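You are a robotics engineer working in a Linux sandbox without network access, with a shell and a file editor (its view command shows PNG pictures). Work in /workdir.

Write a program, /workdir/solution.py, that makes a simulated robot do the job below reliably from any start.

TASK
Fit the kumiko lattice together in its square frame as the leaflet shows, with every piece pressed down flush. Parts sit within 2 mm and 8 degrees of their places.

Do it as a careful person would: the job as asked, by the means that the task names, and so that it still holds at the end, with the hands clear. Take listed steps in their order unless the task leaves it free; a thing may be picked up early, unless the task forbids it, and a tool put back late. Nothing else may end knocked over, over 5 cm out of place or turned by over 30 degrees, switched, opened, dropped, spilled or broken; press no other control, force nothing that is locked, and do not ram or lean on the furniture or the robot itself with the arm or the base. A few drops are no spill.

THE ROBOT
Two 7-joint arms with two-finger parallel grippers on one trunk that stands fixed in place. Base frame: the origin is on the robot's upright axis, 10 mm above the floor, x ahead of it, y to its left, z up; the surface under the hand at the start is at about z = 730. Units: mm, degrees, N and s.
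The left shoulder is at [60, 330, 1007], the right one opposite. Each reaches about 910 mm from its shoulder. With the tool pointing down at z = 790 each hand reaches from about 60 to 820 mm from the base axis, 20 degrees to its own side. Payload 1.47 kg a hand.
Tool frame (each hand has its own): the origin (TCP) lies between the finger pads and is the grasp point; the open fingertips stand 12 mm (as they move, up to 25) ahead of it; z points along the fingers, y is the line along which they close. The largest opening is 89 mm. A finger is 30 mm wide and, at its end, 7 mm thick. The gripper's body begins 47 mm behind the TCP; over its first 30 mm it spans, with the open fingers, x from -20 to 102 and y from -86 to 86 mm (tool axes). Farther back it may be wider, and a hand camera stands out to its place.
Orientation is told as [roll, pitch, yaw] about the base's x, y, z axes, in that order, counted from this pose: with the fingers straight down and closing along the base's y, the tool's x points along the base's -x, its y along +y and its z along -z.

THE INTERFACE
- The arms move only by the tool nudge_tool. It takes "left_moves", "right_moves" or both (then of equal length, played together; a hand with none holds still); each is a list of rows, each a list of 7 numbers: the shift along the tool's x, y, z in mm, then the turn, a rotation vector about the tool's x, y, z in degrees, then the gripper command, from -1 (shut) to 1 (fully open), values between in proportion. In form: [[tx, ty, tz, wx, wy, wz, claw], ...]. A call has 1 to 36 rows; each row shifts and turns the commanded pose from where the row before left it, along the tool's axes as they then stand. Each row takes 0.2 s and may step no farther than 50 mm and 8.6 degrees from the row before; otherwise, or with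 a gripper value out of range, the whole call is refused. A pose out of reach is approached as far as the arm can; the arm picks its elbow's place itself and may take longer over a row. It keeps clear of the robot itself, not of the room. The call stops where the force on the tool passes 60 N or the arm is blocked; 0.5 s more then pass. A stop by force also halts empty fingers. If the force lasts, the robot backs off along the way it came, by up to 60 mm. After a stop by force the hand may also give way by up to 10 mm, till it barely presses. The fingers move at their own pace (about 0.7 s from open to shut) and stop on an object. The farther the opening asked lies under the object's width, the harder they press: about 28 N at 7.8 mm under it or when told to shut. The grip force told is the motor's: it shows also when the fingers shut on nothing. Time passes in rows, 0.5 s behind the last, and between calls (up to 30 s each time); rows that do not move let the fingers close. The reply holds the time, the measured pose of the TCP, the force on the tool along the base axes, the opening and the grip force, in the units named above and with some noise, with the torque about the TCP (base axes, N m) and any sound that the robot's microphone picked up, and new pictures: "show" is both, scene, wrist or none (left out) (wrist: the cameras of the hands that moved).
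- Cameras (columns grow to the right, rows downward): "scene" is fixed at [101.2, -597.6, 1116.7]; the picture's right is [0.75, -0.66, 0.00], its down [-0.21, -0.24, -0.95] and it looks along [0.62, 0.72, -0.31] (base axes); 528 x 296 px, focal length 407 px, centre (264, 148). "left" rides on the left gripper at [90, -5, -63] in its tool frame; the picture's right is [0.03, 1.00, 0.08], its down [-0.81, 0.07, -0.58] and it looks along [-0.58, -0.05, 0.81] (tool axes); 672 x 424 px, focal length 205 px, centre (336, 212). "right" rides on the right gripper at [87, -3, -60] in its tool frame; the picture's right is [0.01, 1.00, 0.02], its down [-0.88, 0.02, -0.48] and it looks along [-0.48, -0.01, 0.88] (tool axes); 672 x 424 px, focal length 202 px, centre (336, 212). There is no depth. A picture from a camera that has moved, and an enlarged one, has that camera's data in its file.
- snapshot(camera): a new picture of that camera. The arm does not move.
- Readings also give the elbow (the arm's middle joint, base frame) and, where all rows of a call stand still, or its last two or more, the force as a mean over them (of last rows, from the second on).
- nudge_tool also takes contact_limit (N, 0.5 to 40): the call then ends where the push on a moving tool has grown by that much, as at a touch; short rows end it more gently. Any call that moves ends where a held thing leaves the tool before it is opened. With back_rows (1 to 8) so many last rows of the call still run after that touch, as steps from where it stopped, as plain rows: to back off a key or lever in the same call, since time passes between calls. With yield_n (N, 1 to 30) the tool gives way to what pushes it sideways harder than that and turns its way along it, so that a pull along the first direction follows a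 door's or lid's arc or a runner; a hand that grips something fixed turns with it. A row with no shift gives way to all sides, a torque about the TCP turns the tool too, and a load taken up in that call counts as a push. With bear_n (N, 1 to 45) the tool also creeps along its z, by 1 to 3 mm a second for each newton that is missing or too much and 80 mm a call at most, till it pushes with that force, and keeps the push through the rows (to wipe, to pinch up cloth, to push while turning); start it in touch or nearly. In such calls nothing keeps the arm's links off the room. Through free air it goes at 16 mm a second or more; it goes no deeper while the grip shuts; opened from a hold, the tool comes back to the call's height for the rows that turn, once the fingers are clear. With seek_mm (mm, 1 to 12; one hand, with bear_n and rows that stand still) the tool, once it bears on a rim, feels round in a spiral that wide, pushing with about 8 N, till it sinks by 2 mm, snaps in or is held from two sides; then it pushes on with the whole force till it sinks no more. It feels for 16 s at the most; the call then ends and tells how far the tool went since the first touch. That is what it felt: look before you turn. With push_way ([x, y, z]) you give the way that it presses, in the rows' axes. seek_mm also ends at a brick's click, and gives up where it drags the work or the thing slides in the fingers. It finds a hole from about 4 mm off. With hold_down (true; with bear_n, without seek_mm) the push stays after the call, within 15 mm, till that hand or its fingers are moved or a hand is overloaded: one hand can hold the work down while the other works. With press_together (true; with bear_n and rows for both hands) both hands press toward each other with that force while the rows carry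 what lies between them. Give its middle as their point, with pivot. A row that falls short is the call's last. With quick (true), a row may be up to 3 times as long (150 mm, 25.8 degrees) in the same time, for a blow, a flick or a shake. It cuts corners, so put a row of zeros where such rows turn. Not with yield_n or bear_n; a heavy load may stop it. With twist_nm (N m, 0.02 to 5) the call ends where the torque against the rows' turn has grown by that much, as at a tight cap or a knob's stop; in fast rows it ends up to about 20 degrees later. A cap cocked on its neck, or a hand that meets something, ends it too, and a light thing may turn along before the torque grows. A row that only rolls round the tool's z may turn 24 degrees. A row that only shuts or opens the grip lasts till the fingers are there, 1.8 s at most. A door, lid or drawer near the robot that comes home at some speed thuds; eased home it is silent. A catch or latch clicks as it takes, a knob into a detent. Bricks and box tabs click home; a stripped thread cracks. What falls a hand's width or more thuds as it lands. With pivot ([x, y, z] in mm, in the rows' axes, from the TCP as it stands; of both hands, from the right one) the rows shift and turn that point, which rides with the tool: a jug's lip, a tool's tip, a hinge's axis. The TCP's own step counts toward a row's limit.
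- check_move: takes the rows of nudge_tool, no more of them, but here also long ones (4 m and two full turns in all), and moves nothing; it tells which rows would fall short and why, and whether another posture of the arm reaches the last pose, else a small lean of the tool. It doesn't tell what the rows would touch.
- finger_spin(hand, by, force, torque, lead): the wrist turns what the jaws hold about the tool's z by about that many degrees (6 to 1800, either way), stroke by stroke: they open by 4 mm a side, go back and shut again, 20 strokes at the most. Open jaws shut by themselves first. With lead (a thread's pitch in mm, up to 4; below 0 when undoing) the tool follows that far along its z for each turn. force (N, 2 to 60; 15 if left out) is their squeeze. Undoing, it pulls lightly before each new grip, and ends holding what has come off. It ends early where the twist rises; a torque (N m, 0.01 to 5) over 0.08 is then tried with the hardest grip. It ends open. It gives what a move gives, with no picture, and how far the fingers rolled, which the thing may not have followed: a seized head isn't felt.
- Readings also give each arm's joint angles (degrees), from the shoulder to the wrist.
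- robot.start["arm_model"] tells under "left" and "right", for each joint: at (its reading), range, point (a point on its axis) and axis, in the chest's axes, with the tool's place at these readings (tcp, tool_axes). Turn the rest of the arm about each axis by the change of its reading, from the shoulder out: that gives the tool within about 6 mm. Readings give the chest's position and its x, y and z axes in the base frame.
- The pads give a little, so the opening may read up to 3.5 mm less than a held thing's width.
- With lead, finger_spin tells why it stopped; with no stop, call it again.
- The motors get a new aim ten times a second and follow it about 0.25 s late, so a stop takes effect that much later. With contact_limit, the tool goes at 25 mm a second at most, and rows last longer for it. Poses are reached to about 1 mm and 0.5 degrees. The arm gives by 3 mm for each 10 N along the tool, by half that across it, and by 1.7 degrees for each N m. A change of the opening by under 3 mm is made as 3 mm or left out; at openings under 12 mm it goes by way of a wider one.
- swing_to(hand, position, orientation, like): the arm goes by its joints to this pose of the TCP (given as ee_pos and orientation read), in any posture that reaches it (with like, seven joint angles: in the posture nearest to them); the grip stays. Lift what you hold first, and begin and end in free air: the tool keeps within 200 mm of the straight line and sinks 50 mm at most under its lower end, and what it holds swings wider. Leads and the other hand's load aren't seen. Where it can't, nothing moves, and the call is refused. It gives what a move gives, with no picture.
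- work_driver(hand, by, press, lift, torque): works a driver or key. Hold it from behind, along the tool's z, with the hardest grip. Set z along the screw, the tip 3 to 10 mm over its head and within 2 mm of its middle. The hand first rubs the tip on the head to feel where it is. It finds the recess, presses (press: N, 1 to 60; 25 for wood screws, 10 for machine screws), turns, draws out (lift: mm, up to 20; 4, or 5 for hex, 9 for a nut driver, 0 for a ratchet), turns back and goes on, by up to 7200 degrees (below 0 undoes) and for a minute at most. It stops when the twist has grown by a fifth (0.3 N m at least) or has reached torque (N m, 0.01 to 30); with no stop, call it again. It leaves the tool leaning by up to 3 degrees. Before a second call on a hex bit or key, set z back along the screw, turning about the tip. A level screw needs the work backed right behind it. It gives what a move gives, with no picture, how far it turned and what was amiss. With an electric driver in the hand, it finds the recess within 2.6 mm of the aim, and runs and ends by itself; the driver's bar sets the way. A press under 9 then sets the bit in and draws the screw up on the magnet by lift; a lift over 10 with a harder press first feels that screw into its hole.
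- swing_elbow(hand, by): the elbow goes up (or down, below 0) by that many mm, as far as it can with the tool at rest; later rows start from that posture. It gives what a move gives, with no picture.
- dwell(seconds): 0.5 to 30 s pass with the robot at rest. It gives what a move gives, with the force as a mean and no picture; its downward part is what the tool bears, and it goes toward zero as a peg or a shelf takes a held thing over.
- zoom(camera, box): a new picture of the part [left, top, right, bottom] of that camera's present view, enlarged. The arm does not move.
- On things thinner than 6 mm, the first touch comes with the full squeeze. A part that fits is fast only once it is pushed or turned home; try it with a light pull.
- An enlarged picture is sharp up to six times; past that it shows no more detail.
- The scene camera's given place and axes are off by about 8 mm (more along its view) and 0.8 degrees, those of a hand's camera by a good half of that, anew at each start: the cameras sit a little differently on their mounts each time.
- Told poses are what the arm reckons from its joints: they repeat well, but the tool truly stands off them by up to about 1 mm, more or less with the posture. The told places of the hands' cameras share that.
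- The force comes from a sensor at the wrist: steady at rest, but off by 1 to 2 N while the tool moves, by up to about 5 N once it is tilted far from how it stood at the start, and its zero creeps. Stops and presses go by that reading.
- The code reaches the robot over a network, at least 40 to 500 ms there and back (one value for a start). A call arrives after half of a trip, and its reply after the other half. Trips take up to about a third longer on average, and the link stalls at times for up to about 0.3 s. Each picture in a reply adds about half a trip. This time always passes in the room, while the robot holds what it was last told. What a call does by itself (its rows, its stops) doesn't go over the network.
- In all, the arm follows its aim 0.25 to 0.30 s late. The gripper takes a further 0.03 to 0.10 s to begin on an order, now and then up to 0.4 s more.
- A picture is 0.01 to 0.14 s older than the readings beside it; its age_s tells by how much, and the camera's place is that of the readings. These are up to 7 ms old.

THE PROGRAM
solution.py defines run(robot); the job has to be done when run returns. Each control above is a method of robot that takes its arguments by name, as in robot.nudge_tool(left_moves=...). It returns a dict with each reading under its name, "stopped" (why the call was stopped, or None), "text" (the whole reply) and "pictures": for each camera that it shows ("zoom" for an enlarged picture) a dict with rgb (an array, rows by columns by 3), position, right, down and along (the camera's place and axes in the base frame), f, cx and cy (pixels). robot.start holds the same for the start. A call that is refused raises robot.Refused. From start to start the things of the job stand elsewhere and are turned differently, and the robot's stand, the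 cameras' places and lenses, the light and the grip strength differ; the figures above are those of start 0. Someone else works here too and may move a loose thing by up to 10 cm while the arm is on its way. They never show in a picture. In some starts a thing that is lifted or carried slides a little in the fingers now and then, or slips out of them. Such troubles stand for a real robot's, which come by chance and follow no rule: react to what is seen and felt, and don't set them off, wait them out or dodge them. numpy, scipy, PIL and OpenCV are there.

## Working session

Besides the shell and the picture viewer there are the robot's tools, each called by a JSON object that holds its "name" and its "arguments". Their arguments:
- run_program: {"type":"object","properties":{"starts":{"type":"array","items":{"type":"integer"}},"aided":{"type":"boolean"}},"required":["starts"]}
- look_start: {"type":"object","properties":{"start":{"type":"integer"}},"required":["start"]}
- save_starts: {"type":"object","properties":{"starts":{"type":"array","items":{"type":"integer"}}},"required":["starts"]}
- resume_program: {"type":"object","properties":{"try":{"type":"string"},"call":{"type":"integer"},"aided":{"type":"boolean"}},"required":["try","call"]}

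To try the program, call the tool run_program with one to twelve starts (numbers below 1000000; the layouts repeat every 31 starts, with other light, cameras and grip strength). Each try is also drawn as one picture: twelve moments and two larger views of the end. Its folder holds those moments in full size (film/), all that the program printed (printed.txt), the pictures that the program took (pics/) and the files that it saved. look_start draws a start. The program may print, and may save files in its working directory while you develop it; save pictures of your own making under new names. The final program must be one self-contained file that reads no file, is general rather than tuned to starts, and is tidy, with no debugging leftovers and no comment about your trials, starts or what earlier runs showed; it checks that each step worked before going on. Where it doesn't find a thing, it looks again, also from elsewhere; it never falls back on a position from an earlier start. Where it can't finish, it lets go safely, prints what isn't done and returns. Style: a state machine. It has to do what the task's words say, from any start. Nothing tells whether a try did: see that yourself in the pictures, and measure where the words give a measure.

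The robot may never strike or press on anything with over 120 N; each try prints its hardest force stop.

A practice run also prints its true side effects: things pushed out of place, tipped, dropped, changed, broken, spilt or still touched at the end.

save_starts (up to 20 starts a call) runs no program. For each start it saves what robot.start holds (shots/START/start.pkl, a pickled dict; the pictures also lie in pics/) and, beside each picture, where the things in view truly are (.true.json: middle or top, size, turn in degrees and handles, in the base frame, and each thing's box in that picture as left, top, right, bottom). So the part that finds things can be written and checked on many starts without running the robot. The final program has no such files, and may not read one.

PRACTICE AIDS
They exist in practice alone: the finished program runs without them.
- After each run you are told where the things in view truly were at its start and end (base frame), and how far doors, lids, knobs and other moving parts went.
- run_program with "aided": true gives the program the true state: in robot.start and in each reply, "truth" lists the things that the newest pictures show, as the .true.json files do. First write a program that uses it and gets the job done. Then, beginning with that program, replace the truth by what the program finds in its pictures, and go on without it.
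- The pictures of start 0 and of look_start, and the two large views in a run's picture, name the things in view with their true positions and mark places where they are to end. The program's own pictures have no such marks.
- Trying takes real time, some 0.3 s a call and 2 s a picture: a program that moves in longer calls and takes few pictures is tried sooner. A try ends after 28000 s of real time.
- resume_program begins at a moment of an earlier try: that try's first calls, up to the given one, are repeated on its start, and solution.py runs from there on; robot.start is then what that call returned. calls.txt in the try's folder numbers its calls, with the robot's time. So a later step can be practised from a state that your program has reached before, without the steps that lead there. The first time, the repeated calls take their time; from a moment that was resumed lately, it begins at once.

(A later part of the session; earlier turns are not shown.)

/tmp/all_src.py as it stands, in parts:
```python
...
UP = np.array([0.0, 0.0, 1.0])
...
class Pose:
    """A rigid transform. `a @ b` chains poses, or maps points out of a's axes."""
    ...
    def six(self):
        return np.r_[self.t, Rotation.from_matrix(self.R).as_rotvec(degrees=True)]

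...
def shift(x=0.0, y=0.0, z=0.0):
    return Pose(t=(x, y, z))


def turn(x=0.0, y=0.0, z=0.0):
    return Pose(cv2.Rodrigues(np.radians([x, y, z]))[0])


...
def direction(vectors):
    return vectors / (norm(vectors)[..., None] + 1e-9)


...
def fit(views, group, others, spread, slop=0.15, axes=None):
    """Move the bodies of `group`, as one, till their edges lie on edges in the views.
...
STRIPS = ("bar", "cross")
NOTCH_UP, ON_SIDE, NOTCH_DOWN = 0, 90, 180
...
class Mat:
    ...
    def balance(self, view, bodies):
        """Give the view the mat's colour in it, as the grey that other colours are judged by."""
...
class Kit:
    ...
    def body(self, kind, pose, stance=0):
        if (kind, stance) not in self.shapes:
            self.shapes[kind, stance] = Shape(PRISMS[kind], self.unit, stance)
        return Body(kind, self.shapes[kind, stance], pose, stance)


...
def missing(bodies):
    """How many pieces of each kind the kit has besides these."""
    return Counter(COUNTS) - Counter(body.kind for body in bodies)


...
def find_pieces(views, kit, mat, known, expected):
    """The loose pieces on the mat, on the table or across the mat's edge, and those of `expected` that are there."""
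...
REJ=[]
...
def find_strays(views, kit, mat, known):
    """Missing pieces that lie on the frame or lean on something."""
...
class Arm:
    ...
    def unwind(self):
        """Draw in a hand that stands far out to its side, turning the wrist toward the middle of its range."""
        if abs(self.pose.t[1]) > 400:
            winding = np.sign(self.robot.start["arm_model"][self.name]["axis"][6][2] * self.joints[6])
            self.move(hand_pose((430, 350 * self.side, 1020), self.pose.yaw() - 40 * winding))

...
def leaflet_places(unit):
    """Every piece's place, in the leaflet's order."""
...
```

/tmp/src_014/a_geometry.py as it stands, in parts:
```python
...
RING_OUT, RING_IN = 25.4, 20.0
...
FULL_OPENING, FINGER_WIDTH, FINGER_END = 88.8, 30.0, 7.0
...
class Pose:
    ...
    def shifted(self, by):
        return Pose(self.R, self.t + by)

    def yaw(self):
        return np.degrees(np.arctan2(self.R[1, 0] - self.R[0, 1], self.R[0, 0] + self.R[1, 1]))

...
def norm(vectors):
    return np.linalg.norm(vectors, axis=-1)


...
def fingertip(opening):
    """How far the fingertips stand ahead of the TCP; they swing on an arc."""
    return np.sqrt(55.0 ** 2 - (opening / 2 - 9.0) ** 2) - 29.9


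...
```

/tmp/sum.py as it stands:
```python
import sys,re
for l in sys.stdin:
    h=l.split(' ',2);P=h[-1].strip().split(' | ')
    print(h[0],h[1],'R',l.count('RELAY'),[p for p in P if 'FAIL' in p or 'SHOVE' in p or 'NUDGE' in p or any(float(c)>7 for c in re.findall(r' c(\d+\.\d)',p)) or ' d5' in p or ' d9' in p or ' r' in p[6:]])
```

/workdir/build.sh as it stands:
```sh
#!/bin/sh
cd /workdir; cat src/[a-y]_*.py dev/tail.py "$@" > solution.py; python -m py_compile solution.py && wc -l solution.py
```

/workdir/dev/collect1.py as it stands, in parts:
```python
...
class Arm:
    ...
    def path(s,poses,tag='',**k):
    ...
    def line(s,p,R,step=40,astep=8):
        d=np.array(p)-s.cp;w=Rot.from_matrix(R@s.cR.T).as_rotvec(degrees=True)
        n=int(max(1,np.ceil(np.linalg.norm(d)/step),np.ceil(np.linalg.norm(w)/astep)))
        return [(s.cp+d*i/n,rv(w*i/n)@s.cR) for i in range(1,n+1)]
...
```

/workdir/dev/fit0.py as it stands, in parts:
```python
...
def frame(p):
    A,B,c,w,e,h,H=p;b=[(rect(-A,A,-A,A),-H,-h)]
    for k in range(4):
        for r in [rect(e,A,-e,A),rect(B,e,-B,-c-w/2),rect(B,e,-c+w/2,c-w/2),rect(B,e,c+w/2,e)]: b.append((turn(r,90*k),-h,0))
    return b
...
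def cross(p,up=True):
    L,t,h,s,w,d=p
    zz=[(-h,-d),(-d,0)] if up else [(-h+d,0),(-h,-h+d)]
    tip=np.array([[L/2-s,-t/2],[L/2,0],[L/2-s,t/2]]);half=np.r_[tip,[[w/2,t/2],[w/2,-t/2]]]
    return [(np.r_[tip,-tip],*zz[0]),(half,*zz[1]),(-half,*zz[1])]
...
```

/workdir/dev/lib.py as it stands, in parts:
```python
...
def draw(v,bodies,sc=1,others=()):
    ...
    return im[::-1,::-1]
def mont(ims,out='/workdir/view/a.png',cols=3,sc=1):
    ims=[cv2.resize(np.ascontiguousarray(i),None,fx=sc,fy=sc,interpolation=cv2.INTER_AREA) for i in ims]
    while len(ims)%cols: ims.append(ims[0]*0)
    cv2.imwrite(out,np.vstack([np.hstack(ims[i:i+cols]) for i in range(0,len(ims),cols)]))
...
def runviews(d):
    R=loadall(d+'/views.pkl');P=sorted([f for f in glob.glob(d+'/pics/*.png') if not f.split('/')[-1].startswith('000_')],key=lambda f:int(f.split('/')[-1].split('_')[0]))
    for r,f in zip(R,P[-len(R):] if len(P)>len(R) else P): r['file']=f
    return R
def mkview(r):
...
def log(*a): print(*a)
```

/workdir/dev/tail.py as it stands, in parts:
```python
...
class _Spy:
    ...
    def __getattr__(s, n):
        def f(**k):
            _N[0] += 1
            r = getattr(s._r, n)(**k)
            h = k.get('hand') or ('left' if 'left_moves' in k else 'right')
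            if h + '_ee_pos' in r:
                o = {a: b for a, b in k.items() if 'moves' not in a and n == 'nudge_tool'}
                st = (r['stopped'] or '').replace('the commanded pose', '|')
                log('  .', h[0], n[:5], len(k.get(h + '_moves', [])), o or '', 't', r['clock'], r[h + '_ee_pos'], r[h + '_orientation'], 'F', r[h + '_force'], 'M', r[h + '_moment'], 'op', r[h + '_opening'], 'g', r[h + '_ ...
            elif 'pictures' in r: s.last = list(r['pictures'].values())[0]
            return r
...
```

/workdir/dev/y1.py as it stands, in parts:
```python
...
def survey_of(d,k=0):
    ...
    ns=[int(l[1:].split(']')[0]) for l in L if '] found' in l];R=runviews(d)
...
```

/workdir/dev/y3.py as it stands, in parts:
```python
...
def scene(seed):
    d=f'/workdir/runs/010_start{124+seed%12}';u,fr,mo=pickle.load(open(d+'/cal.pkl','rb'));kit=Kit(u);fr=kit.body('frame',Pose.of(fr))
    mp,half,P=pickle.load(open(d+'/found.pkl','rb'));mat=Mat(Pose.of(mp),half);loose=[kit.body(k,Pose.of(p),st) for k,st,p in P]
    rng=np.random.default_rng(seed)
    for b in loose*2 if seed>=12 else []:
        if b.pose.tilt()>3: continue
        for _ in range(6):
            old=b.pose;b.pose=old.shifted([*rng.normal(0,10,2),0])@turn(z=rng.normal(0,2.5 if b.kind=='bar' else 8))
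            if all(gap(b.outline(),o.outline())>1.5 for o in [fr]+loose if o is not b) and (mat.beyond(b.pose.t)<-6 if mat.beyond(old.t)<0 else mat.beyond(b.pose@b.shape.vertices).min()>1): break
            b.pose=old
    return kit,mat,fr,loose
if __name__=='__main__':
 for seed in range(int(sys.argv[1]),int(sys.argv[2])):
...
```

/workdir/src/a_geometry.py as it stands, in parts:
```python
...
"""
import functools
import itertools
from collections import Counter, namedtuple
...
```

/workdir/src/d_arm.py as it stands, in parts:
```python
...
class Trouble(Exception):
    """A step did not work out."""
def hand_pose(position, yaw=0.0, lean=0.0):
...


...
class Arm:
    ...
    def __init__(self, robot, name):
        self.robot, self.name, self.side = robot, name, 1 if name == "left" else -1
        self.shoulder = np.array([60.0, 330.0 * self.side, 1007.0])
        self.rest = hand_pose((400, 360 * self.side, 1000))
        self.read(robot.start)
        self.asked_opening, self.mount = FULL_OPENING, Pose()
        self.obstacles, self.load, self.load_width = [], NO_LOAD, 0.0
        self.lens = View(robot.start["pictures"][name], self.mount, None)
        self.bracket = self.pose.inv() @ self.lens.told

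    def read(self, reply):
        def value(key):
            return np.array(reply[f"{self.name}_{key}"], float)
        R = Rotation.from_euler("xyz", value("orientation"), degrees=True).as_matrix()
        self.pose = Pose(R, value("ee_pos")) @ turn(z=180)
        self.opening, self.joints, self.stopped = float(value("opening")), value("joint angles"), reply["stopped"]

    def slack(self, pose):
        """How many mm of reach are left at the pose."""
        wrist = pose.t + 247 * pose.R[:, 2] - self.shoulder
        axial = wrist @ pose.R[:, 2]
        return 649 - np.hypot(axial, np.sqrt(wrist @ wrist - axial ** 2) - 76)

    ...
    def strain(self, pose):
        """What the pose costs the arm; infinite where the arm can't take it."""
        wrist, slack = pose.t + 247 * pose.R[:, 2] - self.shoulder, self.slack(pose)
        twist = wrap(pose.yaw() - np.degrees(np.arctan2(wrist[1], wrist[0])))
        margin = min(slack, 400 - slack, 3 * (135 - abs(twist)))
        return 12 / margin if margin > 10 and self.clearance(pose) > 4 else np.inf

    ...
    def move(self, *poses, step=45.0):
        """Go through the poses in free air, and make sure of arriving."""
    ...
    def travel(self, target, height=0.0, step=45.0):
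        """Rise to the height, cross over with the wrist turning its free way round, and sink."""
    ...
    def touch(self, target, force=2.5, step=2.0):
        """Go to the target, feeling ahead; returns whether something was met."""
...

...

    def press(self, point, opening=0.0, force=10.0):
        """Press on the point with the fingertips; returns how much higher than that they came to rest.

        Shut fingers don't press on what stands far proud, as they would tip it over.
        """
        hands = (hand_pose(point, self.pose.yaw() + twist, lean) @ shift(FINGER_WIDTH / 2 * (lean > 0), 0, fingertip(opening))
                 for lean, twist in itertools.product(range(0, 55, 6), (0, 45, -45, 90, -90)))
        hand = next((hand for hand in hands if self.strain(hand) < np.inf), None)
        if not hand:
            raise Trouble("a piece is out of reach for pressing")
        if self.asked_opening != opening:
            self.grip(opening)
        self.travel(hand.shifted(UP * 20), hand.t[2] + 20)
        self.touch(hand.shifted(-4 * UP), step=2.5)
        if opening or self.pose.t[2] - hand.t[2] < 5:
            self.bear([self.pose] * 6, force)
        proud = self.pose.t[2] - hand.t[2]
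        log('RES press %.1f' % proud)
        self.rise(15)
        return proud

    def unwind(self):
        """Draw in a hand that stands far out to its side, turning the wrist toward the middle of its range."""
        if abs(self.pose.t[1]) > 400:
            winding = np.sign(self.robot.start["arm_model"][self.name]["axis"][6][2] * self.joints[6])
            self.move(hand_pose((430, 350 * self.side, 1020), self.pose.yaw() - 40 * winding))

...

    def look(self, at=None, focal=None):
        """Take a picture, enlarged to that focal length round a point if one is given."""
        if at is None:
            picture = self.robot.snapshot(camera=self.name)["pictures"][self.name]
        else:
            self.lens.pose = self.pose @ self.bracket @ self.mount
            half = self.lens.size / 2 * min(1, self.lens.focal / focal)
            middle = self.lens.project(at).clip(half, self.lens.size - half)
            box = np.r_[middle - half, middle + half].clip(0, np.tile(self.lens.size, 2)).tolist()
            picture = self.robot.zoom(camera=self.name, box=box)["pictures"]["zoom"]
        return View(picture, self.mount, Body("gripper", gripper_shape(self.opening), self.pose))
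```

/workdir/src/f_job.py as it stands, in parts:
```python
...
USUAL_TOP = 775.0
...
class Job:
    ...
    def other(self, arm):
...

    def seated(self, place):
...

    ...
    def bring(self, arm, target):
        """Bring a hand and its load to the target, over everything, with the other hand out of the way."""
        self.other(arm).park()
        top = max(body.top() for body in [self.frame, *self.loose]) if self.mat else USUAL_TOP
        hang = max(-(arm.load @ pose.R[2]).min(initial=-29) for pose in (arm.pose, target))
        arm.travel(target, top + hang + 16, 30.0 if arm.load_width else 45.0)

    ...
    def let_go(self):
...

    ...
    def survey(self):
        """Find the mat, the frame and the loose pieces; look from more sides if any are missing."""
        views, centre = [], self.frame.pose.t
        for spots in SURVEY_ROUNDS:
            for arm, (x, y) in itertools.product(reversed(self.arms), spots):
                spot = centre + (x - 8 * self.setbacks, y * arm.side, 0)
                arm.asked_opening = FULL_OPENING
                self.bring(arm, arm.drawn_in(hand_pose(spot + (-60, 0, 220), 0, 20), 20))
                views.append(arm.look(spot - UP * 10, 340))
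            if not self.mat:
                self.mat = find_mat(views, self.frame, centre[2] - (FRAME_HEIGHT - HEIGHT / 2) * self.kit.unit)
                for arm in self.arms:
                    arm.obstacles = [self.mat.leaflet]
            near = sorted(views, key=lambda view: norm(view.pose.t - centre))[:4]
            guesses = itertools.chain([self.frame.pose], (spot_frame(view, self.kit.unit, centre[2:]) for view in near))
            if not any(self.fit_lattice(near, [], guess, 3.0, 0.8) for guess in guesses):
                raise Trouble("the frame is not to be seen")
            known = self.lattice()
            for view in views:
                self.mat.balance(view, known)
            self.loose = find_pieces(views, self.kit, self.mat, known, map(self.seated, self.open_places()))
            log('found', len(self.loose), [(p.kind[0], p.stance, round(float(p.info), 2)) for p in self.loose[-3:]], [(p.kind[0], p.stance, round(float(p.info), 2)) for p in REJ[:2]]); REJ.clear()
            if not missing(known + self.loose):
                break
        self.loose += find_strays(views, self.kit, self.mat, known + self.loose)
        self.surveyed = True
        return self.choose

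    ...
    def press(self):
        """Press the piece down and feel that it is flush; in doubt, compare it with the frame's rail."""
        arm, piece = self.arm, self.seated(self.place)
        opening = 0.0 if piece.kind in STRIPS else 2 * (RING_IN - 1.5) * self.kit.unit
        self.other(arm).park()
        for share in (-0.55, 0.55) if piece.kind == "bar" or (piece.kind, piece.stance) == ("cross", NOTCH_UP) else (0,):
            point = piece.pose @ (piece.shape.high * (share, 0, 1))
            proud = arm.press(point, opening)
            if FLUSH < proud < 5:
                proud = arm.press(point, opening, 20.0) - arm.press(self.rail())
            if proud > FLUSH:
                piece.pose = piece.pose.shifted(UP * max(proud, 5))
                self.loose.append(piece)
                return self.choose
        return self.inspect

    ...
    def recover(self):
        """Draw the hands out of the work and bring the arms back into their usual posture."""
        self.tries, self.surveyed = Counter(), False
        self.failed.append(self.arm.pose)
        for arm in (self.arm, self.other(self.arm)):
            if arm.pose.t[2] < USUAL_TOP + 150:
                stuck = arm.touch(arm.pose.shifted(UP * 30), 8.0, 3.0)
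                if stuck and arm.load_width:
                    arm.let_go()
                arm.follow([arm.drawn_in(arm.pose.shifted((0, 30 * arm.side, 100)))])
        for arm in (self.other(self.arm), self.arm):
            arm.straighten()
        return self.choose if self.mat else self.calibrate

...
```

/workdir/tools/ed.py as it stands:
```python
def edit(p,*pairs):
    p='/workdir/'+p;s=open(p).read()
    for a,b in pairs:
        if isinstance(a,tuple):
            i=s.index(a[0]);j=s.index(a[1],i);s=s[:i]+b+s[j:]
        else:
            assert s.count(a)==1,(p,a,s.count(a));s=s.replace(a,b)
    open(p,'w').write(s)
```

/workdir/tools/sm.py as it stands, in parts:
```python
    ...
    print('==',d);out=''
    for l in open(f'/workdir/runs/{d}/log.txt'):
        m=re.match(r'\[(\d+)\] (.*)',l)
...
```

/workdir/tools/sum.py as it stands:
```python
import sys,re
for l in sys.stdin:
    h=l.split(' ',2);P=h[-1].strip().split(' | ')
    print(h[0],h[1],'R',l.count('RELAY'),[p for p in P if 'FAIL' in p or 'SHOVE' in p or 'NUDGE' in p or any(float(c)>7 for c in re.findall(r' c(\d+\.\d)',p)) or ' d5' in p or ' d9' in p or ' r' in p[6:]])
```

```bash
cd /workdir && cat > dev/elb.py <<'E'
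from lib import *
import re
M=pickle.load(open('/workdir/shots/1/start.pkl','rb'))['arm_model']
def fk(h,q):
    m=M[h];T=Pose();out=[]
    for a,p,ax,x in zip(m['at'],m['point'],m['axis'],q):
        out.append(T@np.array(p)+(0,0,1007));T=T@shift(*p)@turn(*(np.array(ax)*(x-a)))@shift(*-np.array(p))
    return np.array(out)
def rows(d):
    for l in open(d+'/log.txt'):
        m=re.match(r'\[(\d+)\]\s+\. (\w) .* q (\[.*?\])',l)
        if m:
            h='left' if m[2]=='l' else 'right';q=eval(m[3]);P=fk(h,q);s,e,w=P[0],P[3],P[5];ax=direction(w-s);side=direction(np.cross(UP,ax));up=np.cross(ax,side)
            yield int(m[1]),h,q,e,np.degrees(np.arctan2((e-s)@side,(e-s)@up))*(1 if h=='left' else -1),(e-s)@side
if __name__=='__main__':
    D=sorted(sum((glob.glob('/workdir/runs/'+a+'*') for a in sys.argv[1:]),[]));im=np.full((110*((len(D)+1)//2),1240,3),255,np.uint8)
    for i,d in enumerate(D):
        R=list(rows(d));x0,y0=620*(i%2),110*(i//2)+70
        for k in (0,45): cv2.line(im,(x0,y0-k),(x0+600,y0-k),(200,200,200))
        cv2.putText(im,d[-12:],(x0+480,y0+30),0,.45,(0,0,0))
        for h,c in (('left',(0,0,255)),('right',(255,0,0))):
            cv2.polylines(im,[np.array([(x0+r[0],y0-r[4]) for r in R if r[1]==h],np.int32)],False,c)
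        L=[r for r in R if r[1]=='left'];b=max(L,key=lambda r:r[3][1]);print(d[-12:],'ymax',b[0],b[3].round(),round(b[4]),'zmin',round(min(r[3][2] for r in R)))
    cv2.imwrite('/workdir/view/a.png',im)
E
cd dev; python elb.py 018 017 014_start15
```

```text
014_start155 ymax 36 [ 221.  449. 1227.] 32 zmin 1079
014_start156 ymax 410 [ 314.  409. 1141.] 20 zmin 1053
014_start157 ymax 429 [ -21.  435. 1274.] 26 zmin 1075
014_start158 ymax 416 [ 328.  433. 1086.] 31 zmin 1058
014_start159 ymax 155 [ -25.  371. 1289.] 11 zmin 1070
017_start193 ymax 15 [ -12.  478. 1255.] 37 zmin 943
017_start196 ymax 436 [ 175.  525. 1201.] 49 zmin 992
017_start197 ymax 38 [  64.  407. 1295.] 17 zmin 962
018_start220 ymax 518 [  35.  457. 1275.] 29 zmin 1073
018_start224 ymax 31 [  -2.  497. 1245.] 42 zmin 1031
018_start227 ymax 533 [ -22.  410. 1282.] 20 zmin 1026
```

View /workdir/view/a.png

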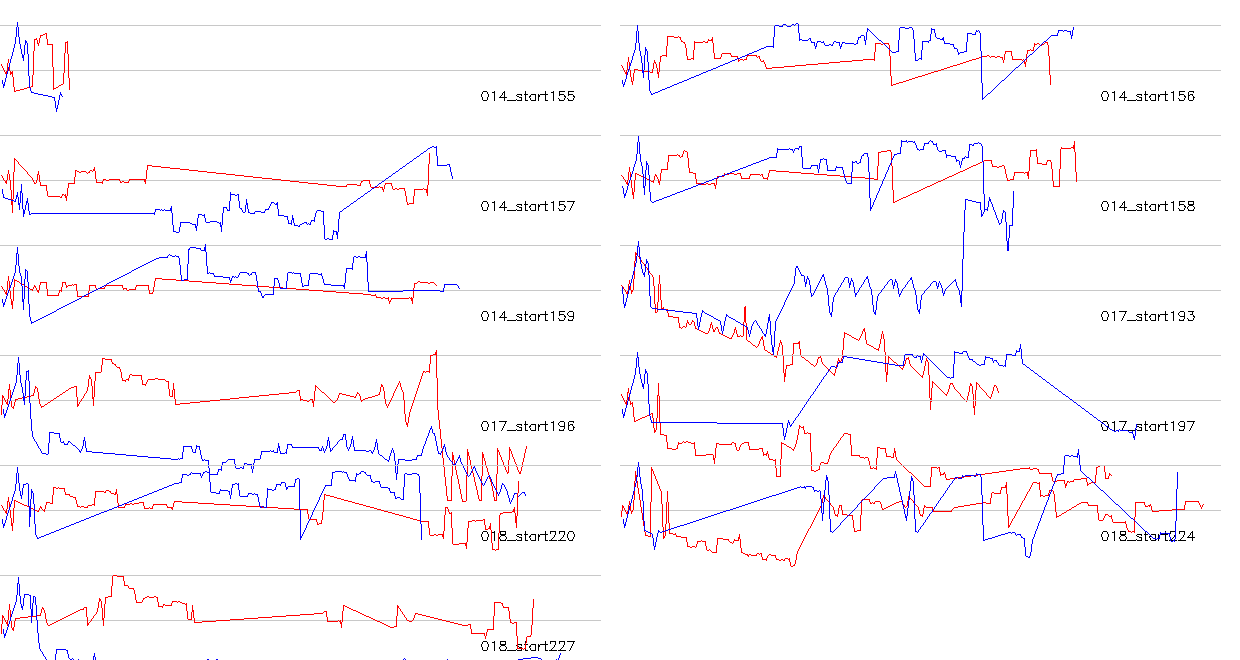

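```bash
cd /workdir
python - <<'E'
import sys;sys.path.insert(0,'tools')
from ed import edit
edit('src/d_arm.py',
('hand_pose((400, 360 * self.side, 1000))','hand_pose((410, 350 * self.side, 1000))'),
('''        self.opening, self.joints, self.stopped = float(value("opening")), value("joint angles"), reply["stopped"]
''','''        self.joints, self.elbow = value("joint angles"), value("elbow")
        self.opening, self.stopped = float(value("opening")), reply["stopped"]
'''),
(('    def press(self, point','        if not hand:'),'''    def pressing_pose(self, point, opening):
        """The most upright pose in reach that puts the fingertips on the point, if any."""
        hands = (hand_pose(point, self.pose.yaw() + twist, lean) @ shift(FINGER_WIDTH / 2 * (lean > 0), 0, fingertip(opening))
                 for lean, twist in itertools.product(range(0, 55, 6), (0, 45, -45, 90, -90)))
        return next((hand for hand in hands if self.strain(hand) < np.inf), None)

    def press(self, point, opening=0.0, force=10.0):
        """Press on the point with the fingertips; returns how much higher than that they came to rest.

        Shut fingers don't press on what stands far proud, as they would tip it over.
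        """
        hand = self.pressing_pose(point, opening)
'''),
(('        if abs(self.pose.t[1]) > 400:','    def look('),'''        if abs(self.pose.t[1]) > 350:
            winding = np.sign(self.robot.start["arm_model"][self.name]["axis"][6][2] * self.joints[6])
            self.move(hand_pose((450, 330 * self.side, 1020), self.pose.yaw() - 40 * winding))

    def straighten(self):
        """Swing to the resting pose, into a posture with the elbow up."""
        self.read(self.robot.swing_to(hand=self.name, position=self.rest.t.tolist(),
                                      orientation=[0, 0, 180], like=[0, -20, 0, 125, 0, 70, 45 * self.side]))
        if self.stopped:
            raise Trouble(self.stopped)

    def tuck_elbow(self):
        """Raise an elbow that has wandered outward, where it might meet a wall."""
        outward = direction(np.cross(UP, self.wrist(self.pose))) * self.side
        if (self.elbow - self.shoulder) @ outward > 50:
            self.read(self.robot.swing_elbow(hand=self.name, by=200))

    def park(self):
        if norm(self.pose.t - self.rest.t) > 20:
            self.travel(hand_pose((520, 220 * self.side, 980)), min(self.pose.t[2] + 70, 980))
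            self.straighten()

'''),
('''    def slack(self, pose):
        """How many mm of reach are left at the pose."""
        wrist = pose.t + 247 * pose.R[:, 2] - self.shoulder
''','''    def wrist(self, pose):
        """Where the wrist stands from the shoulder."""
        return pose.t + 247 * pose.R[:, 2] - self.shoulder

    def slack(self, pose):
        """How many mm of reach are left at the pose."""
        wrist = self.wrist(pose)
'''),
('wrist, slack = pose.t + 247 * pose.R[:, 2] - self.shoulder, self.slack(pose)','wrist, slack = self.wrist(pose), self.slack(pose)'))
edit('src/a_geometry.py',('import functools\n','import contextlib\nimport functools\n'))
edit('src/f_job.py',
('''        self.other(arm).park()
        top =''','''        self.other(arm).park()
        if not arm.load_width:
            arm.tuck_elbow()
        top ='''),
('''        views, centre = [], self.frame.pose.t
''','''        views, centre = [], self.frame.pose.t
        self.arm.park()
'''),
(('''        arm, piece = self.arm, self.seated(self.place)
        opening =''','''            proud = arm.press(point, opening)
'''),'''        piece = self.seated(self.place)
        opening = 0.0 if piece.kind in STRIPS else 2 * (RING_IN - 1.5) * self.kit.unit
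        at_both_ends = piece.kind == "bar" or (piece.kind, piece.stance) == ("cross", NOTCH_UP)
        for share in (-0.55, 0.55) if at_both_ends else (0,):
            point = piece.pose @ (piece.shape.high * (share, 0, 1))
            arm = self.arm = self.arm if self.arm.pressing_pose(point, opening) else self.other(self.arm)
            self.other(arm).park()
'''),
(('''            if arm.pose.t[2] < USUAL_TOP + 150:''','''        return self.choose if self.mat'''),'''            if arm.pose.t[2] < USUAL_TOP + 150 and arm.touch(arm.pose.shifted(UP * 30), 8.0, 3.0) and arm.load_width:
                arm.let_go()
            with contextlib.suppress(Trouble):
                arm.park()
            arm.straighten()
'''))
E
grep -n "swing" runs/018_start22[04]/log.txt | cut -c1-220 | head -4; sed -i "s/'q', np.round(r\[h + '_joint angles'\]).astype(int).tolist(),/'q', np.round(r[h + '_joint angles']).astype(int).tolist(), 'ey%d' % r[h + '_elbow'][1],/" dev/tail.py; sed -i 's/s\/ q \\\[\[^\]\]\*\\\]\/\/;/s\/ q \\[[^]]*\\]\/\/; s\/ ey-*[0-9]*\/\/;/' tools/lg.sh; cat tools/lg.sh | tail -1; ./build.sh
cd dev; cat > z1.py <<'E'
from y1 import *
ims=[]
for run,k in (('017_start193',-2),('017_start196',-2)):
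    d='/workdir/runs/'+run;L=open(d+'/log.txt').read().split('\n');ns=[int(l[1:].split(']')[0]) for l in L if '] found' in l];print(ns)
E
python z1.py
```

```text
runs/018_start220/log.txt:2:[1]   . l swing 0  t 3.8 [479.9, 290.5, 999.8] [0.0, 0.1, -180.0] F [0.0, 0.1, -0.2] M [-0.03, -0.01, 0.0] op 88.8 g 0.1 q [28, -11, -21, 123, -4, 68, 9]  
runs/018_start220/log.txt:3:[2]   . r swing 0  t 7.2 [479.9, -290.5, 1000.1] [-0.1, -0.1, -180.0] F [0.1, -0.3, -0.2] M [0.04, 0.02, 0.01] op 88.8 g 0.0 q [-37, -13, 39, 122, 9, 68, -2]  
runs/018_start224/log.txt:3:[2]   . l swing 0  t 5.7 [479.9, 289.9, 1000.0] [-0.1, 0.1, 179.8] F [0.2, -0.3, 0.0] M [0.04, 0.03, 0.0] op 88.9 g 0.1 q [27, -11, -20, 122, -4, 68, 9]  
runs/018_start224/log.txt:4:[3]   . r swing 0  t 9.5 [479.8, -290.1, 1000.5] [0.0, 0.0, -179.9] F [0.0, 0.4, 0.3] M [-0.07, -0.01, -0.01] op 88.9 g 0.1 q [-35, -13, 38, 122, 9, 68, -2]  
awk -v a=$2 -v b=$3 '{n=substr($1,2)+0; if(n>=a&&n<=b)print}' /workdir/runs/$1/log.txt | sed "s/ q \[[^]]*\]//; s/ ey-*[0-9]*//; s/ M \[[^]]*\]//; s/'contact_limit': //; s/, / /g; s/  */ /g; s/ (left hand)//; s/ (right hand)//; s/ nudge//" | cut -c1-170
1739 solution.py
[40, 92, 116, 143, 165, 201, 223, 245, 267, 289, 311, 333, 355, 377]
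[40, 94, 338, 362, 386, 408]
```

```bash
cd /workdir && sed -i 's/70, 45 \* self.side\]/70, 0]/' src/d_arm.py && ./build.sh && cd dev && cat > z1.py <<'E'
from y1 import *
ims=[]
for run,n,nd in (('017_start193',165,1),('017_start196',408,11)):
    d='/workdir/runs/'+run;kit,fr,mat,_=survey_of(d);R=runviews(d)
    V=[mkview(r) for r in [r for r in R if r['n']<=n][-18:]]
    known=[fr]+[kit.body(p.kind,fr.pose@p.pose,p.stance) for p in leaflet_places(kit.unit)[:nd]]
    print(fit(sorted(V,key=lambda v:norm(v.pose.t-fr.pose.t))[:4],known,[],(3,3,1.5,.2,.2,1.5),slop=.8))
    for v in V: mat.balance(v,known)
    t=time.time();P=find_pieces(V,kit,mat,known,[]);print(len(P),missing(known+P),time.time()-t);t=time.time()
    S=find_strays(V,kit,mat,known+P);print(time.time()-t,[(s.kind,s.stance,s.pose.six()) for s in S])
    for s in S or REJ[-1:]:
        for v in sorted(V,key=lambda v:-direction(v.pose.t-s.pose.t)[2])[:2]: ims.append(draw(v,[s],1,known))
mont(ims,cols=2)
E
python z1.py
```

```text
1739 solution.py
0.6566777229309082
15 Counter({'bar': 1}) 47.26060080528259
NOTE stray bar 0 [548.  35. 779.] tilt 20 r 0.81
NOTE stray bar 180 [848.  68. 772.] tilt 26 r 0.23
4.3956217765808105 [('bar', 0, array([547.67,  35.37, 778.72, -26.8 ,  -9.85, 163.18]))]
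0.7073311805725098
6 Counter() 22.929492950439453
1.5020370483398438e-05 []
```

View /workdir/view/a.png

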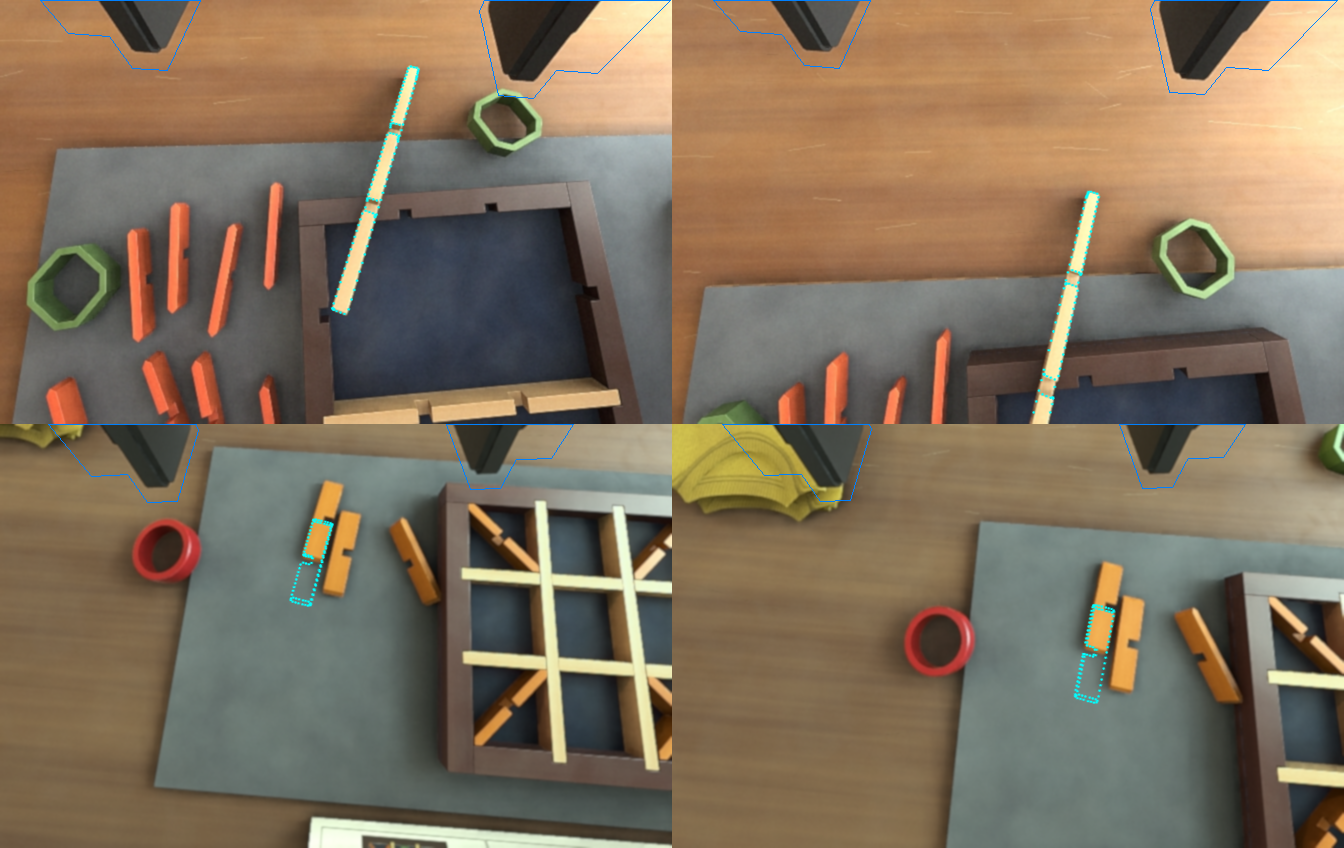

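```bash
cd /workdir/dev && sed -i "s/(('017_start193',165,1),('017_start196',408,11))/(('017_start196',408,9),)/" z1.py && python z1.py
```

```text
0.7564009428024292
7 Counter({'cross': 1}) 24.29425621032715
NOTE stray cross 180 [ 650. -213.  747.] tilt 10 r 0.50
NOTE stray cross 180 [ 753. -196.  764.] tilt 26 r 0.10
3.5621609687805176 [('cross', 180, array([ 649.55, -213.41,  746.7 ,  -10.06,    0.05,   19.34]))]
```

{"name": "run_program", "arguments": {"starts": [217,222,223,225,226,251]}}

```text
start 217: the program ran to its end; ended at 1122 s after 568 calls; force stops 0; side effects: none; picture: runs/019_start217/film.png
truly, at the start (base frame, mm): lattice frame middle [692.0, 75.0, 755.0], turned -90.0 degrees; long bar middle [692.0, 227.0, 749.0], turned 0.0 degrees; long bar middle [702.0, 268.0, 749.0], turned 1.0 degrees; long bar middle [676.0, 297.0, 749.0], turned 6.0 degrees; long bar middle [678.0, 347.0, 749.0], turned 0.0 degrees; cross piece middle [724.0, -92.0, 749.0], turned 3.0 degrees; cross piece middle [747.0, -117.0, 749.0], turned 0.0 degrees; cross piece middle [794.0, -249.0, 749.0], turned -179.0 degrees; cross piece middle [741.0, -203.0, 749.0], turned 40.0 degrees; cross piece middle [640.0, -72.0, 749.0], turned 3.0 degrees; cross piece middle [626.0, -115.0, 749.0], turned 1.0 degrees; cross piece middle [642.0, -142.0, 749.0], turned 4.0 degrees; cross piece middle [628.0, -197.0, 749.0], turned 169.0 degrees; green diamond middle [546.0, 455.0, 745.0], turned 50.0 degrees; green diamond middle [641.0, 412.0, 749.0], turned -115.0 degrees; green diamond middle [730.0, 405.0, 749.0], turned -17.0 degrees
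truly, at the end (base frame, mm): lattice frame middle [692.0, 75.0, 755.0], turned -90.0 degrees; long bar middle [728.0, 75.0, 760.0], turned -90.0 degrees; long bar middle [656.0, 75.0, 760.0], turned -90.0 degrees; long bar middle [692.0, 111.0, 760.0], turned 0.0 degrees; long bar middle [692.0, 39.0, 760.0], turned 0.0 degrees; cross piece middle [620.0, 3.0, 760.0], turned 45.0 degrees; cross piece middle [621.0, 147.0, 760.0], turned 135.0 degrees; cross piece middle [764.0, 147.0, 760.0], turned -135.0 degrees; cross piece middle [763.0, 4.0, 760.0], turned 135.0 degrees; cross piece middle [620.0, 4.0, 760.0], turned 135.0 degrees; cross piece middle [763.0, 4.0, 760.0], turned 45.0 degrees; cross piece middle [620.0, 147.0, 760.0], turned 45.0 degrees; cross piece middle [764.0, 147.0, 760.0], turned 134.0 degrees; green diamond middle [764.0, 75.0, 760.0], turned -90.0 degrees; green diamond middle [620.0, 75.0, 760.0], turned -90.0 degrees; green diamond middle [691.0, 3.0, 760.0], turned -91.0 degrees
The lattice is complete.

start 222: the program ran to its end; ended at 1979 s after 866 calls; force stops 0; side effects: none; picture: runs/019_start222/film.png
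truly, at the start (base frame, mm): lattice frame middle [670.0, -8.0, 758.0], turned -89.0 degrees; long bar middle [670.0, 134.0, 752.0], turned -1.0 degrees; long bar middle [677.0, 174.0, 752.0], turned 3.0 degrees; long bar middle [719.0, 197.0, 752.0], turned -175.0 degrees; long bar middle [690.0, 255.0, 752.0], turned -179.0 degrees; cross piece middle [720.0, -166.0, 752.0], turned -11.0 degrees; cross piece middle [717.0, -247.0, 752.0], turned -2.0 degrees; cross piece middle [772.0, -276.0, 752.0], turned -178.0 degrees; cross piece middle [799.0, -301.0, 752.0], turned 176.0 degrees; cross piece middle [609.0, -161.0, 752.0], turned 171.0 degrees; cross piece middle [599.0, -201.0, 752.0], turned 158.0 degrees; cross piece middle [621.0, -242.0, 752.0], turned 170.0 degrees; cross piece middle [587.0, -283.0, 752.0], turned -179.0 degrees; green diamond middle [546.0, 309.0, 751.0], turned 170.0 degrees; green diamond middle [663.0, -393.0, 752.0], turned -157.0 degrees; green diamond middle [755.0, 319.0, 752.0], turned -59.0 degrees
truly, at the end (base frame, mm): lattice frame middle [670.0, -7.0, 758.0], turned -90.0 degrees; long bar middle [702.0, -7.0, 763.0], turned -90.0 degrees; long bar middle [638.0, -8.0, 763.0], turned -90.0 degrees; long bar middle [670.0, 25.0, 763.0], turned -180.0 degrees; long bar middle [670.0, -39.0, 763.0], turned -180.0 degrees; cross piece middle [734.0, 58.0, 763.0], turned 46.0 degrees; cross piece middle [734.0, -71.0, 763.0], turned -45.0 degrees; cross piece middle [605.0, 57.0, 763.0], turned -45.0 degrees; cross piece middle [606.0, -72.0, 763.0], turned -135.0 degrees; cross piece middle [734.0, 58.0, 763.0], turned 135.0 degrees; cross piece middle [605.0, 57.0, 763.0], turned -134.0 degrees; cross piece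 middle [605.0, -72.0, 763.0], turned 136.0 degrees; cross piece middle [734.0, -71.0, 763.0], turned -134.0 degrees; green diamond middle [605.0, -8.0, 763.0], turned -89.0 degrees; green diamond middle [734.0, -7.0, 763.0], turned -90.0 degrees; green diamond middle [670.0, -71.0, 763.0], turned -89.0 degrees
Setback in choose: no piece for the near left upper cross piece is to be seen
Setback in choose: no piece for the near left upper cross piece is to be seen
Setback in choose: no piece for the near left upper cross piece is to be seen
Setback in choose: no piece for the near left upper cross piece is to be seen
Setback in choose: no piece for the near left upper cross piece is to be seen
Setback in choose: no piece for the near left upper cross piece is to be seen
Setback in choose: no piece for the near left upper cross piece is to be seen
Not done: near left upper cross piece.

start 223: the program ran to its end; ended at 1000 s after 508 calls; force stops 0; side effects: none; picture: runs/019_start223/film.png
truly, at the start (base frame, mm): lattice frame middle [661.0, -1.0, 771.0], turned -91.0 degrees; long bar middle [686.0, 144.0, 765.0], turned -1.0 degrees; long bar middle [605.0, 197.0, 765.0], turned 6.0 degrees; long bar middle [680.0, 216.0, 765.0], turned -175.0 degrees; long bar middle [702.0, 262.0, 765.0], turned -173.0 degrees; cross piece middle [734.0, -167.0, 765.0], turned -19.0 degrees; cross piece middle [732.0, -213.0, 765.0], turned 13.0 degrees; cross piece middle [739.0, -260.0, 765.0], turned -145.0 degrees; cross piece middle [764.0, -315.0, 765.0], turned 17.0 degrees; cross piece middle [638.0, -150.0, 765.0], turned 170.0 degrees; cross piece middle [630.0, -198.0, 765.0], turned 177.0 degrees; cross piece middle [630.0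, -252.0, 765.0], turned 169.0 degrees; cross piece middle [611.0, -293.0, 765.0], turned 162.0 degrees; green diamond middle [506.0, 30.0, 763.0], turned 83.0 degrees; green diamond middle [612.0, 319.0, 765.0], turned 146.0 degrees; green diamond middle [745.0, 307.0, 765.0], turned -174.0 degrees
truly, at the end (base frame, mm): lattice frame middle [662.0, -1.0, 771.0], turned -91.0 degrees; long bar middle [626.0, 0.0, 777.0], turned -91.0 degrees; long bar middle [697.0, -1.0, 777.0], turned -91.0 degrees; long bar middle [662.0, 35.0, 777.0], turned 179.0 degrees; long bar middle [661.0, -36.0, 777.0], turned 179.0 degrees; cross piece middle [590.0, -70.0, 777.0], turned 44.0 degrees; cross piece middle [731.0, -73.0, 777.0], turned -46.0 degrees; cross piece middle [733.0, 69.0, 777.0], turned -136.0 degrees; cross piece middle [592.0, 71.0, 777.0], turned -46.0 degrees; cross piece middle [590.0, -70.0, 777.0], turned 134.0 degrees; cross piece middle [733.0, 69.0, 777.0], turned 133.0 degrees; cross piece middle [731.0, -73.0, 777.0], turned -136.0 degrees; cross piece middle [592.0, 71.0, 777.0], turned -136.0 degrees; green diamond middle [662.0, 70.0, 777.0], turned 89.0 degrees; green diamond middle [732.0, -2.0, 777.0], turned 179.0 degrees; green diamond middle [590.0, 1.0, 777.0], turned 180.0 degrees
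The lattice is complete.

start 225: the program ran to its end; ended at 936 s after 509 calls; force stops 0; side effects: none; picture: runs/019_start225/film.png
truly, at the start (base frame, mm): lattice frame middle [675.0, -13.0, 756.0], turned -98.0 degrees; long bar middle [667.0, 131.0, 751.0], turned 171.0 degrees; long bar middle [675.0, 172.0, 751.0], turned -1.0 degrees; long bar middle [681.0, 206.0, 751.0], turned 0.0 degrees; long bar middle [645.0, 254.0, 751.0], turned 170.0 degrees; cross piece middle [700.0, -179.0, 751.0], turned 141.0 degrees; cross piece middle [724.0, -238.0, 751.0], turned -19.0 degrees; cross piece middle [750.0, -345.0, 751.0], turned -63.0 degrees; cross piece middle [598.0, -342.0, 751.0], turned 42.0 degrees; cross piece middle [610.0, -153.0, 751.0], turned 169.0 degrees; cross piece middle [591.0, -227.0, 751.0], turned 168.0 degrees; cross piece middle [582.0, -249.0, 751.0], turned -7.0 degrees; cross piece middle [610.0, -304.0, 751.0], turned -152.0 degrees; green diamond middle [517.0, 343.0, 751.0], turned -114.0 degrees; green diamond middle [612.0, 317.0, 751.0], turned 142.0 degrees; green diamond middle [690.0, 316.0, 751.0], turned -46.0 degrees
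truly, at the end (base frame, mm): lattice frame middle [675.0, -13.0, 756.0], turned -98.0 degrees; long bar middle [706.0, -18.0, 761.0], turned 82.0 degrees; long bar middle [644.0, -9.0, 761.0], turned 82.0 degrees; long bar middle [671.0, -44.0, 761.0], turned -8.0 degrees; long bar middle [679.0, 17.0, 761.0], turned 172.0 degrees; cross piece middle [744.0, 40.0, 761.0], turned -143.0 degrees; cross piece middle [728.0, -83.0, 761.0], turned -53.0 degrees; cross piece middle [622.0, 56.0, 761.0], turned -53.0 degrees; cross piece middle [606.0, -67.0, 761.0], turned 37.0 degrees; cross piece middle [744.0, 40.0, 761.0], turned 127.0 degrees; cross piece middle [606.0, -67.0, 761.0], turned -53.0 degrees; cross piece middle [622.0, 56.0, 761.0], turned 37.0 degrees; cross piece middle [728.0, -83.0, 761.0], turned -142.0 degrees; green diamond middle [683.0, 48.0, 761.0], turned -8.0 degrees; green diamond middle [614.0, -5.0, 761.0], turned 173.0 degrees; green diamond middle [736.0, -22.0, 761.0], turned -98.0 degrees
The lattice is complete.

start 226: the program ran to its end; ended at 1214 s after 554 calls; force stops 0; side effects: none; picture: runs/019_start226/film.png
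truly, at the start (base frame, mm): lattice frame middle [682.0, -31.0, 766.0], turned -88.0 degrees; long bar middle [679.0, 113.0, 760.0], turned 5.0 degrees; long bar middle [665.0, 158.0, 760.0], turned 1.0 degrees; long bar middle [684.0, 190.0, 760.0], turned -169.0 degrees; long bar middle [652.0, 225.0, 760.0], turned -169.0 degrees; cross piece middle [733.0, -172.0, 760.0], turned -177.0 degrees; cross piece middle [729.0, -241.0, 760.0], turned 60.0 degrees; cross piece middle [648.0, -381.0, 760.0], turned 5.0 degrees; cross piece middle [806.0, -308.0, 760.0], turned -39.0 degrees; cross piece middle [623.0, -172.0, 760.0], turned -174.0 degrees; cross piece middle [627.0, -230.0, 760.0], turned -177.0 degrees; cross piece middle [640.0, -260.0, 760.0], turned -176.0 degrees; cross piece middle [634.0, -288.0, 760.0], turned -179.0 degrees; green diamond middle [464.0, 59.0, 752.0], turned 33.0 degrees; green diamond middle [773.0, -358.0, 760.0], turned 69.0 degrees; green diamond middle [714.0, 278.0, 760.0], turned -7.0 degrees
truly, at the end (base frame, mm): lattice frame middle [682.0, -31.0, 766.0], turned -88.0 degrees; long bar middle [718.0, -30.0, 772.0], turned 92.0 degrees; long bar middle [647.0, -33.0, 772.0], turned 92.0 degrees; long bar middle [684.0, -66.0, 772.0], turned -178.0 degrees; long bar middle [681.0, 4.0, 772.0], turned -178.0 degrees; cross piece middle [610.0, 36.0, 772.0], turned 137.0 degrees; cross piece middle [754.0, -98.0, 772.0], turned -42.0 degrees; cross piece middle [749.0, 40.0, 772.0], turned 47.0 degrees; cross piece middle [616.0, -103.0, 772.0], turned 47.0 degrees; cross piece middle [616.0, -103.0, 772.0], turned 137.0 degrees; cross piece middle [749.0, 40.0, 772.0], turned 137.0 degrees; cross piece middle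 [754.0, -98.0, 772.0], turned -133.0 degrees; cross piece middle [610.0, 35.0, 772.0], turned -133.0 degrees; green diamond middle [752.0, -29.0, 772.0], turned 92.0 degrees; green diamond middle [680.0, 38.0, 772.0], turned 92.0 degrees; green diamond middle [613.0, -34.0, 772.0], turned 92.0 degrees
Setback in carry: the piece slipped out of the fingers
The lattice is complete.

start 251: the program ran to its end; ended at 1296 s after 569 calls; force stops 0; side effects: none; picture: runs/019_start251/film.png
truly, at the start (base frame, mm): lattice frame middle [641.0, -27.0, 770.0], turned -90.0 degrees; long bar middle [697.0, 122.0, 765.0], turned 9.0 degrees; long bar middle [686.0, 179.0, 765.0], turned 4.0 degrees; long bar middle [666.0, 193.0, 765.0], turned -171.0 degrees; long bar middle [673.0, 254.0, 765.0], turned -172.0 degrees; cross piece middle [756.0, -162.0, 765.0], turned 16.0 degrees; cross piece middle [772.0, -208.0, 765.0], turned 60.0 degrees; cross piece middle [842.0, -371.0, 764.0], turned -71.0 degrees; cross piece middle [752.0, -397.0, 757.0], turned -171.0 degrees; cross piece middle [646.0, -175.0, 765.0], turned -164.0 degrees; cross piece middle [665.0, -206.0, 765.0], turned -166.0 degrees; cross piece middle [641.0, -261.0, 765.0], turned -158.0 degrees; cross piece middle [641.0, -291.0, 765.0], turned -169.0 degrees; green diamond middle [425.0, 308.0, 757.0], turned 166.0 degrees; green diamond middle [607.0, 319.0, 765.0], turned -15.0 degrees; green diamond middle [738.0, -323.0, 765.0], turned -149.0 degrees
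truly, at the end (base frame, mm): lattice frame middle [641.0, -27.0, 770.0], turned -90.0 degrees; long bar middle [673.0, -27.0, 775.0], turned -89.0 degrees; long bar middle [610.0, -27.0, 775.0], turned -90.0 degrees; long bar middle [641.0, 4.0, 775.0], turned -180.0 degrees; long bar middle [642.0, -58.0, 775.0], turned -180.0 degrees; cross piece middle [579.0, 36.0, 775.0], turned -44.0 degrees; cross piece middle [704.0, -89.0, 775.0], turned -45.0 degrees; cross piece middle [842.0, -371.0, 764.0], turned -71.0 degrees; cross piece middle [646.0, -175.0, 765.0], turned -164.0 degrees; cross piece middle [666.0, -206.0, 765.0], turned -166.0 degrees; cross piece middle [642.0, -261.0, 765.0], turned -158.0 degrees; cross piece middle [641.0, -292.0, 765.0], turned -169.0 degrees; green diamond middle [425.0, 308.0, 757.0], turned 166.0 degrees; green diamond middle [608.0, 319.0, 765.0], turned -15.0 degrees; green diamond middle [738.0, -323.0, 765.0], turned -149.0 degrees; green diamond middle [828.0, 379.0, 757.0], turned -166.0 degrees
Setback in choose: no piece for the near right lower cross piece is to be seen
Setback in choose: no piece for the near right lower cross piece is to be seen
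Setback in choose: no piece for the near right lower cross piece is to be seen
Setback in choose: no piece for the near right lower cross piece is to be seen
Setback in choose: no piece for the near right lower cross piece is to be seen
Setback in choose: no piece for the near right lower cross piece is to be seen
Setback in choose: no piece for the near right lower cross piece is to be seen
Not done: near right lower cross piece, far left upper cross piece, far right upper cross piece, near left upper cross piece, near right upper cross piece, far diamond, near diamond, left diamond, right diamond, ring.
```

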